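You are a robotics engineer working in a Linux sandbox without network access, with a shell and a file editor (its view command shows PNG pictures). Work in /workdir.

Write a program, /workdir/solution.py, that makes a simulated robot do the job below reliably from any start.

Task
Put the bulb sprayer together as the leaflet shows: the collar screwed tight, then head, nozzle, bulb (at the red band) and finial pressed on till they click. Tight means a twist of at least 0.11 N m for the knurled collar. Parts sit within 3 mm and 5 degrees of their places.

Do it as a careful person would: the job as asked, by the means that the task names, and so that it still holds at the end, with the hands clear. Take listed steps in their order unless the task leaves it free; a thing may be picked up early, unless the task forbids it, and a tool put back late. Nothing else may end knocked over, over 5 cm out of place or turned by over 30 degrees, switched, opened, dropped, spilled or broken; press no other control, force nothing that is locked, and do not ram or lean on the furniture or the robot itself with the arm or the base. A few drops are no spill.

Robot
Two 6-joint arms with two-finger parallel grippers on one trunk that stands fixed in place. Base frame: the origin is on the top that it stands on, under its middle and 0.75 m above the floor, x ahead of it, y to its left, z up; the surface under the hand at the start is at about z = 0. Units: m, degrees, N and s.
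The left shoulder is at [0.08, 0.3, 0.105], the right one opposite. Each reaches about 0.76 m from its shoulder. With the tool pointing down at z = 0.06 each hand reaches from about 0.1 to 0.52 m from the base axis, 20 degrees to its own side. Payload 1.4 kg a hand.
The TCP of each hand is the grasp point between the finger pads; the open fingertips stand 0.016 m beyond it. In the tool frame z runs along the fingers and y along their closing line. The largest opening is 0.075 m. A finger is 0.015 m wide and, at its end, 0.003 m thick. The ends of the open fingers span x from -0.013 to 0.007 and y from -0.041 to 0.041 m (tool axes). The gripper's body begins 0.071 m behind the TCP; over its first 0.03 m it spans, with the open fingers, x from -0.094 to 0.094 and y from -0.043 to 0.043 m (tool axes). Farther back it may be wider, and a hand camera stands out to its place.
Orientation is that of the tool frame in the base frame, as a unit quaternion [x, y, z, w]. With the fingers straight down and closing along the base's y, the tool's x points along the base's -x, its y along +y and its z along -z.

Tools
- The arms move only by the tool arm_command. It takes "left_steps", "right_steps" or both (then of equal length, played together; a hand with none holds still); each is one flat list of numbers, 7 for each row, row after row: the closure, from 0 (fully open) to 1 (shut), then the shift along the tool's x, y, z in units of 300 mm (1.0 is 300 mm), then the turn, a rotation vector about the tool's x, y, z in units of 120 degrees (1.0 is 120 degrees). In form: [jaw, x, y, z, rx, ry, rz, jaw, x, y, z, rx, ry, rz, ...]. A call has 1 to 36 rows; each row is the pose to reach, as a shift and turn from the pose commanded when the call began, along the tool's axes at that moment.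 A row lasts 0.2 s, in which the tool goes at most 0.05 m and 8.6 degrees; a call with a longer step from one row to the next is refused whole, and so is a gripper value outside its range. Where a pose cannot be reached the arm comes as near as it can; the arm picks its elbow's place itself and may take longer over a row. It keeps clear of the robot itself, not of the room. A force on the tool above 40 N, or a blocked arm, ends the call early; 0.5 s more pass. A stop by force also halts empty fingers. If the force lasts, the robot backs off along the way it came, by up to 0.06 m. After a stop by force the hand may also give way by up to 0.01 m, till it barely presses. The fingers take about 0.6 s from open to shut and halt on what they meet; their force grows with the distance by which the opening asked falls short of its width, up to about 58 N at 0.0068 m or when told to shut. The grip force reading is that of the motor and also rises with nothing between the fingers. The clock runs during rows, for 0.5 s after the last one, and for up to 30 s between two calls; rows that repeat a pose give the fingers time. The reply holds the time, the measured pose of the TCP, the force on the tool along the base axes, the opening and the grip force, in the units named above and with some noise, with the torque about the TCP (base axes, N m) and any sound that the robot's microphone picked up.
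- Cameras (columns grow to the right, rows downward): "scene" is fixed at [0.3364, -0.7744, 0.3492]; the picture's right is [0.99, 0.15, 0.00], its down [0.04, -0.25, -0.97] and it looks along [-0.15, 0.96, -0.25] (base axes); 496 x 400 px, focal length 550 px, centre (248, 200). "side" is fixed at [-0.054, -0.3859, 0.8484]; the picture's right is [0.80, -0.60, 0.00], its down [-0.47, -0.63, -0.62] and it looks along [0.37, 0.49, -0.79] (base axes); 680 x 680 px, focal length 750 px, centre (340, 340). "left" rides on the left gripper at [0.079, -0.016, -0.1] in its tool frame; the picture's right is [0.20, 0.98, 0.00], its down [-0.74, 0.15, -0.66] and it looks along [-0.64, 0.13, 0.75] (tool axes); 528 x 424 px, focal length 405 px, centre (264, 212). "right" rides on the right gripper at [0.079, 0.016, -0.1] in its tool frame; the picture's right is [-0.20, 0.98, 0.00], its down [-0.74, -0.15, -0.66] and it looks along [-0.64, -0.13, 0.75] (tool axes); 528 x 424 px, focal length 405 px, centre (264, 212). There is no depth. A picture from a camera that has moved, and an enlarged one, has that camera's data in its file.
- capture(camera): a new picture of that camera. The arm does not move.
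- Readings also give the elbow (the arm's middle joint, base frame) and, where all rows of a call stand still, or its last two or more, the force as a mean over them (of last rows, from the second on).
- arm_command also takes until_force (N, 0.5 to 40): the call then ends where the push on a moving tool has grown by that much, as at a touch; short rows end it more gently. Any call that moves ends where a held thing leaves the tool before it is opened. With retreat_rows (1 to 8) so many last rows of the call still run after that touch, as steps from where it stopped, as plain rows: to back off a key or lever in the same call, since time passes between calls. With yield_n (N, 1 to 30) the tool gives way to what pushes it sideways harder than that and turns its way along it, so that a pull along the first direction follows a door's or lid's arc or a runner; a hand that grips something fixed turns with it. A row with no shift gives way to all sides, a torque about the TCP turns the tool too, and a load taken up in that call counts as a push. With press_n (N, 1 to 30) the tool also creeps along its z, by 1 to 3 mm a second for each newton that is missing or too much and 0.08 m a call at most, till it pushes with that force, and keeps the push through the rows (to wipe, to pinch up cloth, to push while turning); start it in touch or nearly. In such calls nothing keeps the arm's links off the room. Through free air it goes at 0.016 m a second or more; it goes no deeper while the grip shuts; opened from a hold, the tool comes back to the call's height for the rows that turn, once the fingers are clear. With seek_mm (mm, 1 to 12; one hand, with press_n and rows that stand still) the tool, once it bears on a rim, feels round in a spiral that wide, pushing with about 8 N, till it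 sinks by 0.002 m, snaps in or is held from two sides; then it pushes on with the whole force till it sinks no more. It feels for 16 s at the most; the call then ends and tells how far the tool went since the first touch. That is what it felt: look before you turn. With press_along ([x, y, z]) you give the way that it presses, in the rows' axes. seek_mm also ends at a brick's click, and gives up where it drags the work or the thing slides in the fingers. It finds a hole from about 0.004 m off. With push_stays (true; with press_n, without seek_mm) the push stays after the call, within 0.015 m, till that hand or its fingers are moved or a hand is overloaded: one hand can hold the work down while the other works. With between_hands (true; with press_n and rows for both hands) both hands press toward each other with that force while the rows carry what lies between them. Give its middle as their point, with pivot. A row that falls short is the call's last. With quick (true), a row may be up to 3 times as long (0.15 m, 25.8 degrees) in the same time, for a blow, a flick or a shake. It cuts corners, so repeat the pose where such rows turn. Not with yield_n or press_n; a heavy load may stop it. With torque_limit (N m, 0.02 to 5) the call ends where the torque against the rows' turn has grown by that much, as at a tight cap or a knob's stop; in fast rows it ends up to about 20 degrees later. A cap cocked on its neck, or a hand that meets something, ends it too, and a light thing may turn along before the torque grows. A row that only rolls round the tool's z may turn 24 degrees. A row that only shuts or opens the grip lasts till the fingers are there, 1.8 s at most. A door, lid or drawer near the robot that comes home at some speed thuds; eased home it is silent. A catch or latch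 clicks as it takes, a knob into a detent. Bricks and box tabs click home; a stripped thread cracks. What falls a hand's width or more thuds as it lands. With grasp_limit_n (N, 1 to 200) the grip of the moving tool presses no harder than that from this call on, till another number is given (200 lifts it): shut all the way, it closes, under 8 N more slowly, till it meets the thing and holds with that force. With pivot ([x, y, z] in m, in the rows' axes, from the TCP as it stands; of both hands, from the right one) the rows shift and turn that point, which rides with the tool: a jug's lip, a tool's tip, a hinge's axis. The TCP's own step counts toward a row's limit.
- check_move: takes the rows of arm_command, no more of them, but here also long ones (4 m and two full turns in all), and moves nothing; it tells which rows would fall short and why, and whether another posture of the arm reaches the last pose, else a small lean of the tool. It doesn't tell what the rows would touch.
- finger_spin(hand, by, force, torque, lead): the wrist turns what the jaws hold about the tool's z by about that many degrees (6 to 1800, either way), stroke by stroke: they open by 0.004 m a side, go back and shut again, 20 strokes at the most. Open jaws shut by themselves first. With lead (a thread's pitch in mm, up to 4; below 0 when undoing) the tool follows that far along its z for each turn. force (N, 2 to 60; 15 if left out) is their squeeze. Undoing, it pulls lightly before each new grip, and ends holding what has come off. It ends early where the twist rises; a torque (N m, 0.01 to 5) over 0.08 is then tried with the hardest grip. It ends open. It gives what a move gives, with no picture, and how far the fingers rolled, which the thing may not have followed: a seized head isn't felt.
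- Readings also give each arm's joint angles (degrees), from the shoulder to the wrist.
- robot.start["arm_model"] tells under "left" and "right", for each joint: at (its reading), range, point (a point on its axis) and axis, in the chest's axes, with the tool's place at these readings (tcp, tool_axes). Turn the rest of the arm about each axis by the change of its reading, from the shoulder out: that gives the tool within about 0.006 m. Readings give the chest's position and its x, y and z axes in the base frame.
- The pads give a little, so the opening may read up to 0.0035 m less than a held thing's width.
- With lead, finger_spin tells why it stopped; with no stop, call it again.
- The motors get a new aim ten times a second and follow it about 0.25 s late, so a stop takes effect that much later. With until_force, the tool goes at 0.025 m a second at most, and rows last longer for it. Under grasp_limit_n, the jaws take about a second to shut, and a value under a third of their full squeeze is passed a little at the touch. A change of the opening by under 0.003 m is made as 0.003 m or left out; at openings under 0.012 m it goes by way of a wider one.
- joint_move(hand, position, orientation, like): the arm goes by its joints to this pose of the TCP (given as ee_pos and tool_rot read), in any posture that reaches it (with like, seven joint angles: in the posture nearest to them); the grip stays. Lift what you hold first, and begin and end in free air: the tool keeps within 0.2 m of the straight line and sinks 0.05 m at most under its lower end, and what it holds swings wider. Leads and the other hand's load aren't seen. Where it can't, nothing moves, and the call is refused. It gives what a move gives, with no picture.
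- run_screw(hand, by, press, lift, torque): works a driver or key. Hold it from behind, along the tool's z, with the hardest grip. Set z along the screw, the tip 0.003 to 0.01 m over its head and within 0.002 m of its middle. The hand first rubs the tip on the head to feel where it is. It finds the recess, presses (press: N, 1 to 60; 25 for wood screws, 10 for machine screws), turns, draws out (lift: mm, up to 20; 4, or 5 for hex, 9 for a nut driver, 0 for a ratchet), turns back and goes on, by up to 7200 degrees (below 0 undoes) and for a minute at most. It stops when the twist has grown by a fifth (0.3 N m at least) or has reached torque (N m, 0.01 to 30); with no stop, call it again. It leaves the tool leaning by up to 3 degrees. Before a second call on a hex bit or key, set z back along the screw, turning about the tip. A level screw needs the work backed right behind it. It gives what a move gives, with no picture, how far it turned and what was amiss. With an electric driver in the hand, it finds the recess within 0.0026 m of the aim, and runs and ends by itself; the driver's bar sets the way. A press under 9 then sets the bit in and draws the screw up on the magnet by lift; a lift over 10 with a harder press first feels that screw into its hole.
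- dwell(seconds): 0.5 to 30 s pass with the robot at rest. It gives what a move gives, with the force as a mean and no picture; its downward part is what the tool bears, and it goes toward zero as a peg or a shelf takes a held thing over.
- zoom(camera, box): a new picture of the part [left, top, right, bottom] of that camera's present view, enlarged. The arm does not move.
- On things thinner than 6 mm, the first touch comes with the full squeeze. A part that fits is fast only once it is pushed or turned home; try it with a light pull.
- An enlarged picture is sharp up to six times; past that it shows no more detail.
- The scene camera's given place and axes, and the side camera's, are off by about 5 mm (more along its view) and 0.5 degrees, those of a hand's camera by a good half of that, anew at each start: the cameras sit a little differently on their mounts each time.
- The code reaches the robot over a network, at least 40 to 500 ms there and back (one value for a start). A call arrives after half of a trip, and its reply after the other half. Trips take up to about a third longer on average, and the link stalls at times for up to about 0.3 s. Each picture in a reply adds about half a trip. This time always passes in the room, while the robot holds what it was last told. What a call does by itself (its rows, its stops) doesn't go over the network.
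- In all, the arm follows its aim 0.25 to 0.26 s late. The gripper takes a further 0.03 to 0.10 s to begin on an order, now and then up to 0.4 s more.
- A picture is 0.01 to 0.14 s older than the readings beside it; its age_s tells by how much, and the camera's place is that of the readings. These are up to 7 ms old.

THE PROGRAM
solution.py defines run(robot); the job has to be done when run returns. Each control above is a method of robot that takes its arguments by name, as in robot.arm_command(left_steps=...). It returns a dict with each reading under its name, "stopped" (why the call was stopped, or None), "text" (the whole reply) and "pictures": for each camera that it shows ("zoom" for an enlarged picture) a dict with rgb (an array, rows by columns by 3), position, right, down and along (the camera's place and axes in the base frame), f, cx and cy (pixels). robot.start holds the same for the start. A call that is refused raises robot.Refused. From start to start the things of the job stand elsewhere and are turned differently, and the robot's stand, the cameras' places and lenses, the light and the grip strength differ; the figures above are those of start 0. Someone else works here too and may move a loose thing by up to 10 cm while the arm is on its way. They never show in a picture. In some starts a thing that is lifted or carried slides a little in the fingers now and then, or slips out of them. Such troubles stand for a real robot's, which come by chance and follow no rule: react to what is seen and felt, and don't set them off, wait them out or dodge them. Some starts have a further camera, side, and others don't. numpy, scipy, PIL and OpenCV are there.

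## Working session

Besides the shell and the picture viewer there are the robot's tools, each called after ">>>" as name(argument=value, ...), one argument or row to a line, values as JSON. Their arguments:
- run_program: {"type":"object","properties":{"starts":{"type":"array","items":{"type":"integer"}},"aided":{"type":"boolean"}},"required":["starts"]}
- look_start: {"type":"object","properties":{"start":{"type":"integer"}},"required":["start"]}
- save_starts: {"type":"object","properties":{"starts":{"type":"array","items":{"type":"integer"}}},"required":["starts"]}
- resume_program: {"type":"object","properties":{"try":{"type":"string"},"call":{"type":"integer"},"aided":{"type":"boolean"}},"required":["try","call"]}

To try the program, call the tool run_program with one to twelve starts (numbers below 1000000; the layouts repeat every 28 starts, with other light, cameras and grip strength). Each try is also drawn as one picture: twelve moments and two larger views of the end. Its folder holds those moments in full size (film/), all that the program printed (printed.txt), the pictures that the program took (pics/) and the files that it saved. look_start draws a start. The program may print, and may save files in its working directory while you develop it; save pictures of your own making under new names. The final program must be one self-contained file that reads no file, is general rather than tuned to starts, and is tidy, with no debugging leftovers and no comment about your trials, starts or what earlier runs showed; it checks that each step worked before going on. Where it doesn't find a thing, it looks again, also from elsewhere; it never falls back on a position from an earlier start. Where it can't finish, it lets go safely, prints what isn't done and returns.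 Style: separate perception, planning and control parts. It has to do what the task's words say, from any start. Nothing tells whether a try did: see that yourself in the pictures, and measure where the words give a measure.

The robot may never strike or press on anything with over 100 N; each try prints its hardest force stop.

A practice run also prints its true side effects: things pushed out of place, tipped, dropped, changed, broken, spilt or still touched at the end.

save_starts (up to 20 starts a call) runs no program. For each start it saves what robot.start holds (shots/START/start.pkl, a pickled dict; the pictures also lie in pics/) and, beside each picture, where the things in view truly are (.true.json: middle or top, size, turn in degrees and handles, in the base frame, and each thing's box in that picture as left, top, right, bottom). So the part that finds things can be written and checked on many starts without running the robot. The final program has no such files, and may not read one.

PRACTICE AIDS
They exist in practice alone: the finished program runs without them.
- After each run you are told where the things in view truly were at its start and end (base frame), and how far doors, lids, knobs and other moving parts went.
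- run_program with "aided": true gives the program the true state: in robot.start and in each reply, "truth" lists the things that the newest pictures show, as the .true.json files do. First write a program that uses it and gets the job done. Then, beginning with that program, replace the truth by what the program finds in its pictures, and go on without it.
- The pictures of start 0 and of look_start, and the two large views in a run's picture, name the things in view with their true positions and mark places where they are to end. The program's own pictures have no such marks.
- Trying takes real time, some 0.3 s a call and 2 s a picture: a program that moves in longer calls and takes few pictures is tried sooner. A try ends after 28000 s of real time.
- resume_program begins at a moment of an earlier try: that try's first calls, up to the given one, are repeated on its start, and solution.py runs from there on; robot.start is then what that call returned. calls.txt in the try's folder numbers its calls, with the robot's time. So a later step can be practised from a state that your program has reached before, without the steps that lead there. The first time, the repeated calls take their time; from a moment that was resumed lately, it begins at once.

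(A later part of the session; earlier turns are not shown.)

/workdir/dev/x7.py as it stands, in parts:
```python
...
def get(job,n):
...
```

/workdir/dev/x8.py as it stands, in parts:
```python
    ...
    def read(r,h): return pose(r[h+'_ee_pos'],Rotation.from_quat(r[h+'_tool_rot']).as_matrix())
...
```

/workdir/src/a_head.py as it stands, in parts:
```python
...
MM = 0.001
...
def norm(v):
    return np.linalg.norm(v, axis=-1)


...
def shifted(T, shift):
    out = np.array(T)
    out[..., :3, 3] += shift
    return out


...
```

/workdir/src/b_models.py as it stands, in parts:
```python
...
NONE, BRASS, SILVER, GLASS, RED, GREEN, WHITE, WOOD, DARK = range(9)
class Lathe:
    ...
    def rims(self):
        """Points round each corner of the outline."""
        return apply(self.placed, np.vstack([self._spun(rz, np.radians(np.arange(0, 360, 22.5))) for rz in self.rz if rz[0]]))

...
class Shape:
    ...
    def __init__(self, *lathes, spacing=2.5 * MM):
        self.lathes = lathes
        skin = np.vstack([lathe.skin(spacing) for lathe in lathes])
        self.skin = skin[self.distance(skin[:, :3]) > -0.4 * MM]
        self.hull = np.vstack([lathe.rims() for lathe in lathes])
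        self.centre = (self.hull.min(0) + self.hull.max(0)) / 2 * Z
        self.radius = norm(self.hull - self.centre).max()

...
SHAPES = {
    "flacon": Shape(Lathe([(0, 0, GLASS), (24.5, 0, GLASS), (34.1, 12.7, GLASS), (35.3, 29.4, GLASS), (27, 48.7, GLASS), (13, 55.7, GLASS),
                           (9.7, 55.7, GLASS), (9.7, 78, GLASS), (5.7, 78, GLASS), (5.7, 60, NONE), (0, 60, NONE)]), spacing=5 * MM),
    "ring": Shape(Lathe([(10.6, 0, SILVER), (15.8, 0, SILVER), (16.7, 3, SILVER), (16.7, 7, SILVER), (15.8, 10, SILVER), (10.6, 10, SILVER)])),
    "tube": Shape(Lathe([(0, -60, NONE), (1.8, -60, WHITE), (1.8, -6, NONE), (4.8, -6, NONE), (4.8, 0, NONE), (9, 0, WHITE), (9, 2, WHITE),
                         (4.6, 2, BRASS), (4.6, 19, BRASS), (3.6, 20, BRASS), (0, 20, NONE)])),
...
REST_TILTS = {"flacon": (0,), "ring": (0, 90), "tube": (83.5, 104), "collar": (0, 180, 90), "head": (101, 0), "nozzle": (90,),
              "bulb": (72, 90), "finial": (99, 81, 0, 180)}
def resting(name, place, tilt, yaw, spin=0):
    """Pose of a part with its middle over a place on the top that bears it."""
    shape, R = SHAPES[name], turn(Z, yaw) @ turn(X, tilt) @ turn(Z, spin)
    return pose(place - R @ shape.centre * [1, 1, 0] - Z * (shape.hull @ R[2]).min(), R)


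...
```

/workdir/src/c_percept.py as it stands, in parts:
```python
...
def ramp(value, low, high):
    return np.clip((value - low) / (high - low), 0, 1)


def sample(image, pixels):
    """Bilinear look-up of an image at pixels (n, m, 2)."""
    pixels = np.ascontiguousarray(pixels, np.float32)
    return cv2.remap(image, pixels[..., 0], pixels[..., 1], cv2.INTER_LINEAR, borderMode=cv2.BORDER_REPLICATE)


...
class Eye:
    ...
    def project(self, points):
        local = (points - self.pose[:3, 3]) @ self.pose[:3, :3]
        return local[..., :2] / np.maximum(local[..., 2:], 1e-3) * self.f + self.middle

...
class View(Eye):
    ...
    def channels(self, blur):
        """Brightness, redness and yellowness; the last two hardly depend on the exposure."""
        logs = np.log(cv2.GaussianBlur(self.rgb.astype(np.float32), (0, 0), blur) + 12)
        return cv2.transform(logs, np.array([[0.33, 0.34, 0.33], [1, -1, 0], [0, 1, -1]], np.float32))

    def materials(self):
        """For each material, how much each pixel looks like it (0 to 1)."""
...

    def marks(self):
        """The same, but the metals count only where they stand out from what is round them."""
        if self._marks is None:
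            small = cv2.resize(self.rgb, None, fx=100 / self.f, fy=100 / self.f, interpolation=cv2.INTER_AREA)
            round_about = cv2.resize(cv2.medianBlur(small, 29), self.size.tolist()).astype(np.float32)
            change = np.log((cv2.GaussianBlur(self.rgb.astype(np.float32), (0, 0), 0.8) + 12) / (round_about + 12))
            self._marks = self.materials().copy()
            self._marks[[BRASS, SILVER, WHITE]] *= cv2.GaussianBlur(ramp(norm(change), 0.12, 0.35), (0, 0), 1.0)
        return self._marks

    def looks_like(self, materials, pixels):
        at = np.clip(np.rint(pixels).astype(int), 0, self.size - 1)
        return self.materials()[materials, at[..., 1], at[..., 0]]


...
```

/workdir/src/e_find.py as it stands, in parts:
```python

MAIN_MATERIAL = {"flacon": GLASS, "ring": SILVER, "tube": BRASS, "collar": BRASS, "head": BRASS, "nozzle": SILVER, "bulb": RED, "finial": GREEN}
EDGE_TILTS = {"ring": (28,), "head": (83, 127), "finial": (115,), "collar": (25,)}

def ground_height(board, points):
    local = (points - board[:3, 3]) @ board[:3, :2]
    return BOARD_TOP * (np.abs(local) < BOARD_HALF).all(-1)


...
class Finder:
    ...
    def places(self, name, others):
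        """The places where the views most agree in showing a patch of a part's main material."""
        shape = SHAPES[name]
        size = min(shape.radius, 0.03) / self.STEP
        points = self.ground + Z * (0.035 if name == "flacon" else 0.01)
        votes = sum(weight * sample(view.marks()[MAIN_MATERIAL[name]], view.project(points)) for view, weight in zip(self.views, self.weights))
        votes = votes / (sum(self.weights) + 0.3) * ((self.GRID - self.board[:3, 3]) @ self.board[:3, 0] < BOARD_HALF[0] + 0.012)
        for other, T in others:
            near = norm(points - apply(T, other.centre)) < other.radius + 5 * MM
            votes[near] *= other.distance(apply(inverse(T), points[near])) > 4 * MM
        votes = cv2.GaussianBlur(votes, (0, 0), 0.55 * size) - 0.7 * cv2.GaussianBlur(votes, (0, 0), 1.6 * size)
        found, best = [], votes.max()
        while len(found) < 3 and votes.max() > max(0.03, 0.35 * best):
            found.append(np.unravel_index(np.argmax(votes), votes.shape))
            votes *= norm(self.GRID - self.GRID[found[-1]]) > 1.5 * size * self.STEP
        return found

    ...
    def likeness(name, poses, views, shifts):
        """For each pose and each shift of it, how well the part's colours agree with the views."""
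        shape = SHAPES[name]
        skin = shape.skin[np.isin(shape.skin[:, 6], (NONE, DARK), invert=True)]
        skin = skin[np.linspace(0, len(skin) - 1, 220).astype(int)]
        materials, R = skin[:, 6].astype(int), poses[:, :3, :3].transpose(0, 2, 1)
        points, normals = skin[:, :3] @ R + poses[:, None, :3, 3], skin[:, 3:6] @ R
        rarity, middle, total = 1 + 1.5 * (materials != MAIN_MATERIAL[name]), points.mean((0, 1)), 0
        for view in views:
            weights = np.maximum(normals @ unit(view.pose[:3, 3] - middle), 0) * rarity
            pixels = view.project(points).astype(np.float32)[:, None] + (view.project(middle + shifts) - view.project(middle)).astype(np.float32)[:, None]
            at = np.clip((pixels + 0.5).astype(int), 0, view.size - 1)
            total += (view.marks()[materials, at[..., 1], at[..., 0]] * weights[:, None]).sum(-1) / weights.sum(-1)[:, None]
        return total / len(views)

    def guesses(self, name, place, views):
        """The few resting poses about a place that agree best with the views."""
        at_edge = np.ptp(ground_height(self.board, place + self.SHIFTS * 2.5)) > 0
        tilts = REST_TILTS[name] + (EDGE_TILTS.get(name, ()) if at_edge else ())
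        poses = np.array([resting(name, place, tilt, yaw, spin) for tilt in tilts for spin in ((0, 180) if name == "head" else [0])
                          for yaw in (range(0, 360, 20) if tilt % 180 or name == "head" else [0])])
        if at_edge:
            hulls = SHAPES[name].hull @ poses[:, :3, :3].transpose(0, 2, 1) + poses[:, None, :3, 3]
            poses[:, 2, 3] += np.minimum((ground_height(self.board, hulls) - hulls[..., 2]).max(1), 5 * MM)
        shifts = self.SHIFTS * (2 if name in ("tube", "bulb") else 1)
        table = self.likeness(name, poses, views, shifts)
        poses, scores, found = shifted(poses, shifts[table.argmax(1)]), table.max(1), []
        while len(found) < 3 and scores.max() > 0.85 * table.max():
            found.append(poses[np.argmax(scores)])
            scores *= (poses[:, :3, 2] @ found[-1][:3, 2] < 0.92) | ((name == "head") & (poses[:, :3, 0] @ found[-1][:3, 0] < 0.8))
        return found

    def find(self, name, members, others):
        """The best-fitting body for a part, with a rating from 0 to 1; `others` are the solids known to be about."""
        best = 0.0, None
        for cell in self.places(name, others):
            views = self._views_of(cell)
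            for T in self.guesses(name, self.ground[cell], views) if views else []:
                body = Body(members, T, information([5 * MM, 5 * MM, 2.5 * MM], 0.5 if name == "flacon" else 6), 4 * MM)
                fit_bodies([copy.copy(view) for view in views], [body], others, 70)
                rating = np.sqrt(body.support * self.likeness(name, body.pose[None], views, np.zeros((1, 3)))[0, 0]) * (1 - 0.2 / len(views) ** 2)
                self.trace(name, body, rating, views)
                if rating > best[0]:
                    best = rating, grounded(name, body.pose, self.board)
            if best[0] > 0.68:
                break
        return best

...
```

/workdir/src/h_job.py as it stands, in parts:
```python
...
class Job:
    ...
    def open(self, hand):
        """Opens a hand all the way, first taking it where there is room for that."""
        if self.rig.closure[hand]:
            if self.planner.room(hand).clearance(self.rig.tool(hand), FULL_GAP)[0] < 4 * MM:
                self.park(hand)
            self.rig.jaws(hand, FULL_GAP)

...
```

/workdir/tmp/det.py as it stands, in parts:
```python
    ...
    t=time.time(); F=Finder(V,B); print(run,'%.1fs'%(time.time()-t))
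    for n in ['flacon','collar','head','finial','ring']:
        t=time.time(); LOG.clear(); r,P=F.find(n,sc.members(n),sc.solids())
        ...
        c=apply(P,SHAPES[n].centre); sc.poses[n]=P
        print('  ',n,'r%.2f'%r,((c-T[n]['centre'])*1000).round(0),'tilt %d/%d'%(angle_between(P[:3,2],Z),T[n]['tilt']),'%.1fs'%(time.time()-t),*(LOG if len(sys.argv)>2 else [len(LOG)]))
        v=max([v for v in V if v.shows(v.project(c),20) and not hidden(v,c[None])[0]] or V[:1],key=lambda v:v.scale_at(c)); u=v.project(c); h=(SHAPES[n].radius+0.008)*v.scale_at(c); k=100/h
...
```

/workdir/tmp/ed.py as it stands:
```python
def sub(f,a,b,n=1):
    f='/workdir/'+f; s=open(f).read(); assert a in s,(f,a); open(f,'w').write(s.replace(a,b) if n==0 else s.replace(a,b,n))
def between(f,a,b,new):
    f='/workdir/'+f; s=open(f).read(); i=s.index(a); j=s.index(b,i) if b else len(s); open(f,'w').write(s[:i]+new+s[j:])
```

View /workdir/tmp/a.png

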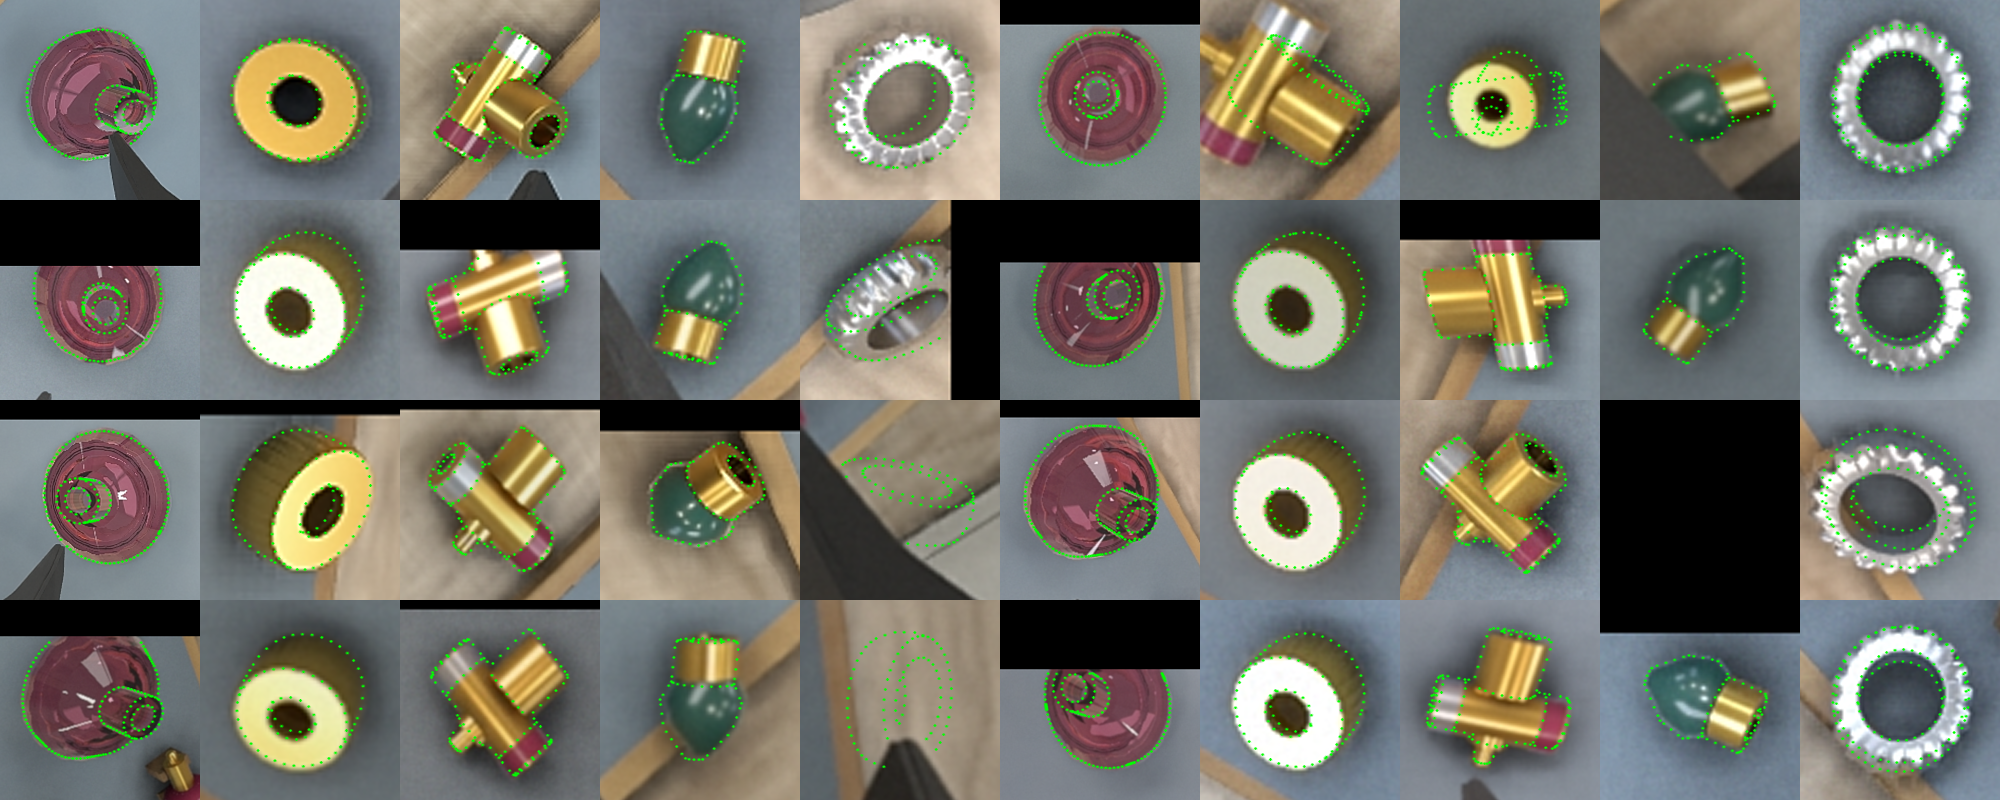

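```bash
cd /workdir; python3 - <<'E'
exec(open('/workdir/tmp/ed.py').read())
between('src/c_percept.py','    def marks(self):','    def looks_like(self','''    def marks(self):
        """The same, but the metals count only where they stand out: brass by its colour, silver by its glints."""
        if self._marks is None:
            small = cv2.resize(self.rgb, None, fx=100 / self.f, fy=100 / self.f, interpolation=cv2.INTER_AREA)
            round_about = cv2.resize(cv2.medianBlur(small, 29), self.size.tolist()).astype(np.float32)
            change = np.log((cv2.GaussianBlur(self.rgb.astype(np.float32), (0, 0), 0.8) + 12) / (round_about + 12))
            bright = np.ascontiguousarray(self.channels(0.8)[..., 0])
            glints = cv2.GaussianBlur(np.abs(bright - cv2.GaussianBlur(bright, (0, 0), self.f / 160)), (0, 0), self.f / 250)
            self._marks = self.materials().copy()
            self._marks[BRASS] *= cv2.GaussianBlur(ramp(norm(change), 0.12, 0.35), (0, 0), 1.0)
            self._marks[[SILVER, WHITE]] *= ramp(glints, 0.025, 0.07)
        return self._marks

''')
sub('src/b_models.py','''        self.hull = np.vstack([lathe.rims() for lathe in lathes])
''','''        self.coloured = self.skin[np.isin(self.skin[:, 6], (NONE, DARK), invert=True)]
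        self.shares = np.bincount(self.coloured[:, 6].astype(int), minlength=DARK + 1) / len(self.coloured)
        self.hull = np.vstack([lathe.rims() for lathe in lathes])
''')
f='src/e_find.py'
between(f,'MAIN_MATERIAL = {','EDGE_TILTS','')
sub(f,'''a patch of a part's main material."""''','''a patch of a part's materials."""''')
sub(f,'''        votes = sum(weight * sample(view.marks()[MAIN_MATERIAL[name]], view.project(points)) for view, weight in zip(self.views, self.weights))
''','''        votes = sum(weight * sample(sum(float(share) * marks for share, marks in zip(shape.shares, view.marks()) if share), view.project(points))
                    for view, weight in zip(self.views, self.weights))
''')
sub(f,'max(0.03, 0.35 * best)','max(0.02, 0.35 * best)')
sub(f,'''        skin = shape.skin[np.isin(shape.skin[:, 6], (NONE, DARK), invert=True)]
        skin = skin[np.linspace(0, len(skin) - 1, 220).astype(int)]
''','''        skin = shape.coloured[np.linspace(0, len(shape.coloured) - 1, 220).astype(int)]
''')
sub(f,'1 + 1.5 * (materials != MAIN_MATERIAL[name])','1 + 1.5 * (shape.shares[materials] < 0.2)')
between(f,'    def guesses(self','    def find(self','''    def guesses(self, name, place, views):
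        """For each way in which a part can rest about a place, the pose that agrees best with the views."""
        shape, found = SHAPES[name], []
        at_edge = np.ptp(ground_height(self.board, place + self.SHIFTS * 2.5)) > 0
        shifts = self.SHIFTS * (2 if name in ("tube", "bulb") else 1)
        for tilt in REST_TILTS[name] + (EDGE_TILTS.get(name, ()) if at_edge else ()):
            poses = np.array([resting(name, place, tilt, yaw, spin) for spin in ((0, 180) if name == "head" and tilt else [0])
                              for yaw in (range(0, 360, 20) if tilt % 180 or name == "head" else [0])])
            hulls = shape.hull @ poses[:, :3, :3].transpose(0, 2, 1) + poses[:, None, :3, 3]
            poses[:, 2, 3] += np.minimum((ground_height(self.board, hulls) - hulls[..., 2]).max(1), 4 * MM)
            table = self.likeness(name, poses, views, shifts)
            best, shift = np.unravel_index(table.argmax(), table.shape)
            found.append((table.max(), shifted(poses[best], shifts[shift])))
        return [T for score, T in found if score > 0.7 * max(score for score, _ in found)]

''')
sub('tmp/det.py',"['flacon','collar','head','finial','ring']","['flacon','head','collar','finial','ring']")
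sub('tmp/det.py',"(LOG if len(sys.argv)>2 else","(LOG if n in sys.argv[2:] else")
E
timeout 400 python3 tmp/det.py '024|013_start3|013_start22' ring finial
```

```text
runs/013_start22/survey.pkl 0.4s
   flacon r0.73 [-2. -8.  0.] tilt 0/0 0.8s 1
   head r0.79 [-7. -5. -1.] tilt 128/130 1.8s 4
   collar r0.83 [  3. -11.   0.] tilt 0/0 0.6s 3
   finial r0.72 [  7. -10.   0.] tilt 99/99 0.4s (280,238 t99 r0.72 s0.81 c0.67 v4) (280,240 t81 r0.59 s0.57 c0.58 v4)
   ring r0.71 [0. 0. 0.] tilt 0/0 0.2s (8,92 t0 r0.71 s0.67 c0.94 v2) (20,86 t88 r0.60 s0.51 c0.91 v2)
runs/013_start3/survey.pkl 0.3s
   flacon r0.69 [ 9. -7.  0.] tilt 0/0 0.5s 1
   head r0.79 [ 3. -5.  6.] tilt 100/101 1.7s 4
   collar r0.81 [ 12. -10.   0.] tilt 0/0 0.6s 3
   finial r0.52 [ 211. -401.   14.] tilt 180/99 0.9s (132,282 t95 r0.42 s0.55 c0.51 v1) (132,282 t83 r0.43 s0.64 c0.47 v1) (136,274 t177 r0.36 s0.52 c0.39 v1) (134,280 t107 r0.45 s0.67 c0.46 v1) (342,-117 t99 r0.31 s0.25 c0.10 v4) (332,-117 t177 r0.52 s0.55 c0.64 v4) (340,234 t103 r0.14 s0.14 c0.16 v4) (334,244 t174 r0.19 s0.20 c0.11 v4)
   ring r0.73 [ 5. -6.  0.] tilt 0/0 0.5s (196,-55 t2 r0.73 s0.66 c0.87 v4) (198,-45 t87 r0.50 s0.38 c0.83 v4)
runs/024_start0/survey.pkl 0.3s
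   flacon r0.78 [ 2. -1.  0.] tilt 0/0 0.5s 1
   head r0.75 [ 1. -3.  0.] tilt 101/101 1.3s 4
   collar r0.83 [ 3. -2.  0.] tilt 0/0 0.5s 3
   finial r0.61 [ 4. -1.  0.] tilt 99/99 0.7s (184,272 t98 r0.61 s0.80 c0.50 v3) (184,272 t80 r0.54 s0.65 c0.45 v3) (348,-141 t99 r0.39 s0.34 c0.07 v4) (348,-145 t83 r0.36 s0.32 c0.10 v4) (334,-139 t174 r0.49 s0.47 c0.45 v4)
   ring r0.67 [ 4. -3.  0.] tilt 30/35 0.6s (286,302 t3 r0.57 s0.49 c0.84 v4) (286,294 t88 r0.54 s0.48 c0.89 v4) (286,302 t30 r0.67 s0.64 c0.87 v4)
runs/024_start12/survey.pkl 0.3s
   flacon r0.76 [-2.  2.  0.] tilt 0/0 0.5s 1
   head r0.83 [0. 2. 1.] tilt 100/101 1.3s 4
   collar r0.74 [-2.  4.  0.] tilt 0/0 0.5s 3
   finial r0.67 [-3.  2.  0.] tilt 99/99 0.9s (258,168 t96 r0.67 s0.69 c0.67 v4) (258,168 t89 r0.61 s0.59 c0.62 v4) (346,-149 t101 r0.39 s0.31 c0.11 v4) (348,-153 t85 r0.36 s0.28 c0.08 v4) (332,-147 t178 r0.48 s0.43 c0.51 v4)
   ring r0.70 [-0.  2.  0.] tilt 0/0 0.5s (218,-99 t6 r0.70 s0.61 c0.81 v4) (216,-89 t87 r0.51 s0.39 c0.83 v4)
runs/024_start16/survey.pkl 0.3s
   flacon r0.82 [ 3. -0.  0.] tilt 0/0 0.5s 1
   head r0.81 [3. 0. 0.] tilt 101/101 1.4s 4
   collar r0.80 [2. 0. 0.] tilt 0/0 0.5s 3
   finial r0.73 [ 3. -0.  0.] tilt 111/108 0.4s (186,228 t106 r0.66 s0.66 c0.69 v3) (186,228 t82 r0.51 s0.46 c0.51 v3) (188,228 t111 r0.73 s0.77 c0.72 v3)
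   ring r0.64 [ 3. -0.  0.] tilt 23/21 0.7s (268,340 t10 r0.57 s0.55 c0.80 v3) (262,346 t89 r0.49 s0.41 c0.81 v3) (268,340 t23 r0.64 s0.72 c0.85 v3) (84,194 t94 r0.25 s0.27 c0.70 v1) (280,336 t90 r0.47 s0.41 c0.80 v2)
runs/024_start2/survey.pkl 0.3s
   flacon r0.73 [-3. -8.  0.] tilt 0/0 0.5s 1
   head r0.84 [-6. -4.  0.] tilt 100/101 1.2s 4
   collar r0.79 [ 0. -8.  0.] tilt 0/0 0.5s 3
   finial r0.59 [ 2. -3.  0.] tilt 180/180 0.6s (334,-171 t97 r0.40 s0.36 c0.10 v4) (336,-173 t82 r0.32 s0.25 c0.08 v4) (320,-165 t178 r0.48 s0.45 c0.36 v4) (130,240 t173 r0.59 s0.67 c0.52 v3)
   ring r0.70 [ 2. -3.  0.] tilt 0/0 0.9s (168,196 t1 r0.66 s0.64 c0.85 v4) (178,200 t87 r0.41 s0.33 c0.88 v4) (160,194 t1 r0.70 s0.63 c0.84 v3) (160,184 t93 r0.44 s0.37 c0.83 v3) (160,194 t26 r0.53 s0.43 c0.75 v3)
runs/024_start21/survey.pkl 0.3s
   flacon r0.76 [ -5. -15.   0.] tilt 0/0 0.5s 1
   head r0.73 [ -8. -12.   1.] tilt 101/101 0.7s 2
   collar r0.78 [  4. -17.   0.] tilt 0/0 0.5s 3
   finial r0.60 [ 8. -7.  0.] tilt 98/99 0.9s (214,252 t95 r0.60 s0.66 c0.55 v3) (212,254 t85 r0.54 s0.57 c0.51 v3) (214,252 t111 r0.54 s0.52 c0.57 v3) (380,-131 t98 r0.40 s0.34 c0.12 v4) (384,-129 t80 r0.35 s0.27 c0.06 v4) (368,-121 t175 r0.47 s0.42 c0.50 v4)
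   ring r0.68 [-6. -9.  0.] tilt 0/0 1.1s (224,-63 t5 r0.68 s0.58 c0.80 v4) (214,-65 t87 r0.52 s0.47 c0.72 v4) (232,-63 t7 r0.52 s0.41 c0.81 v4) (234,-63 t92 r0.42 s0.33 c0.79 v4) (226,-75 t89 r0.46 s0.36 c0.77 v4)
runs/024_start9/survey.pkl 0.3s
   flacon r0.77 [1. 2. 0.] tilt 0/0 0.5s 1
   head r0.75 [2. 1. 1.] tilt 101/101 0.7s 2
   collar r0.74 [0. 2. 0.] tilt 0/0 0.6s 3
   finial r0.77 [1. 1. 0.] tilt 99/99 0.5s (262,182 t99 r0.77 s0.82 c0.81 v4) (262,182 t90 r0.67 s0.64 c0.71 v4) (262,180 t1 r0.48 s0.46 c0.61 v4)
   ring r0.72 [1. 1. 0.] tilt 0/0 0.6s (314,264 t3 r0.72 s0.64 c0.88 v3) (320,264 t87 r0.50 s0.41 c0.74 v3) (312,266 t21 r0.70 s0.54 c0.96 v3)
```

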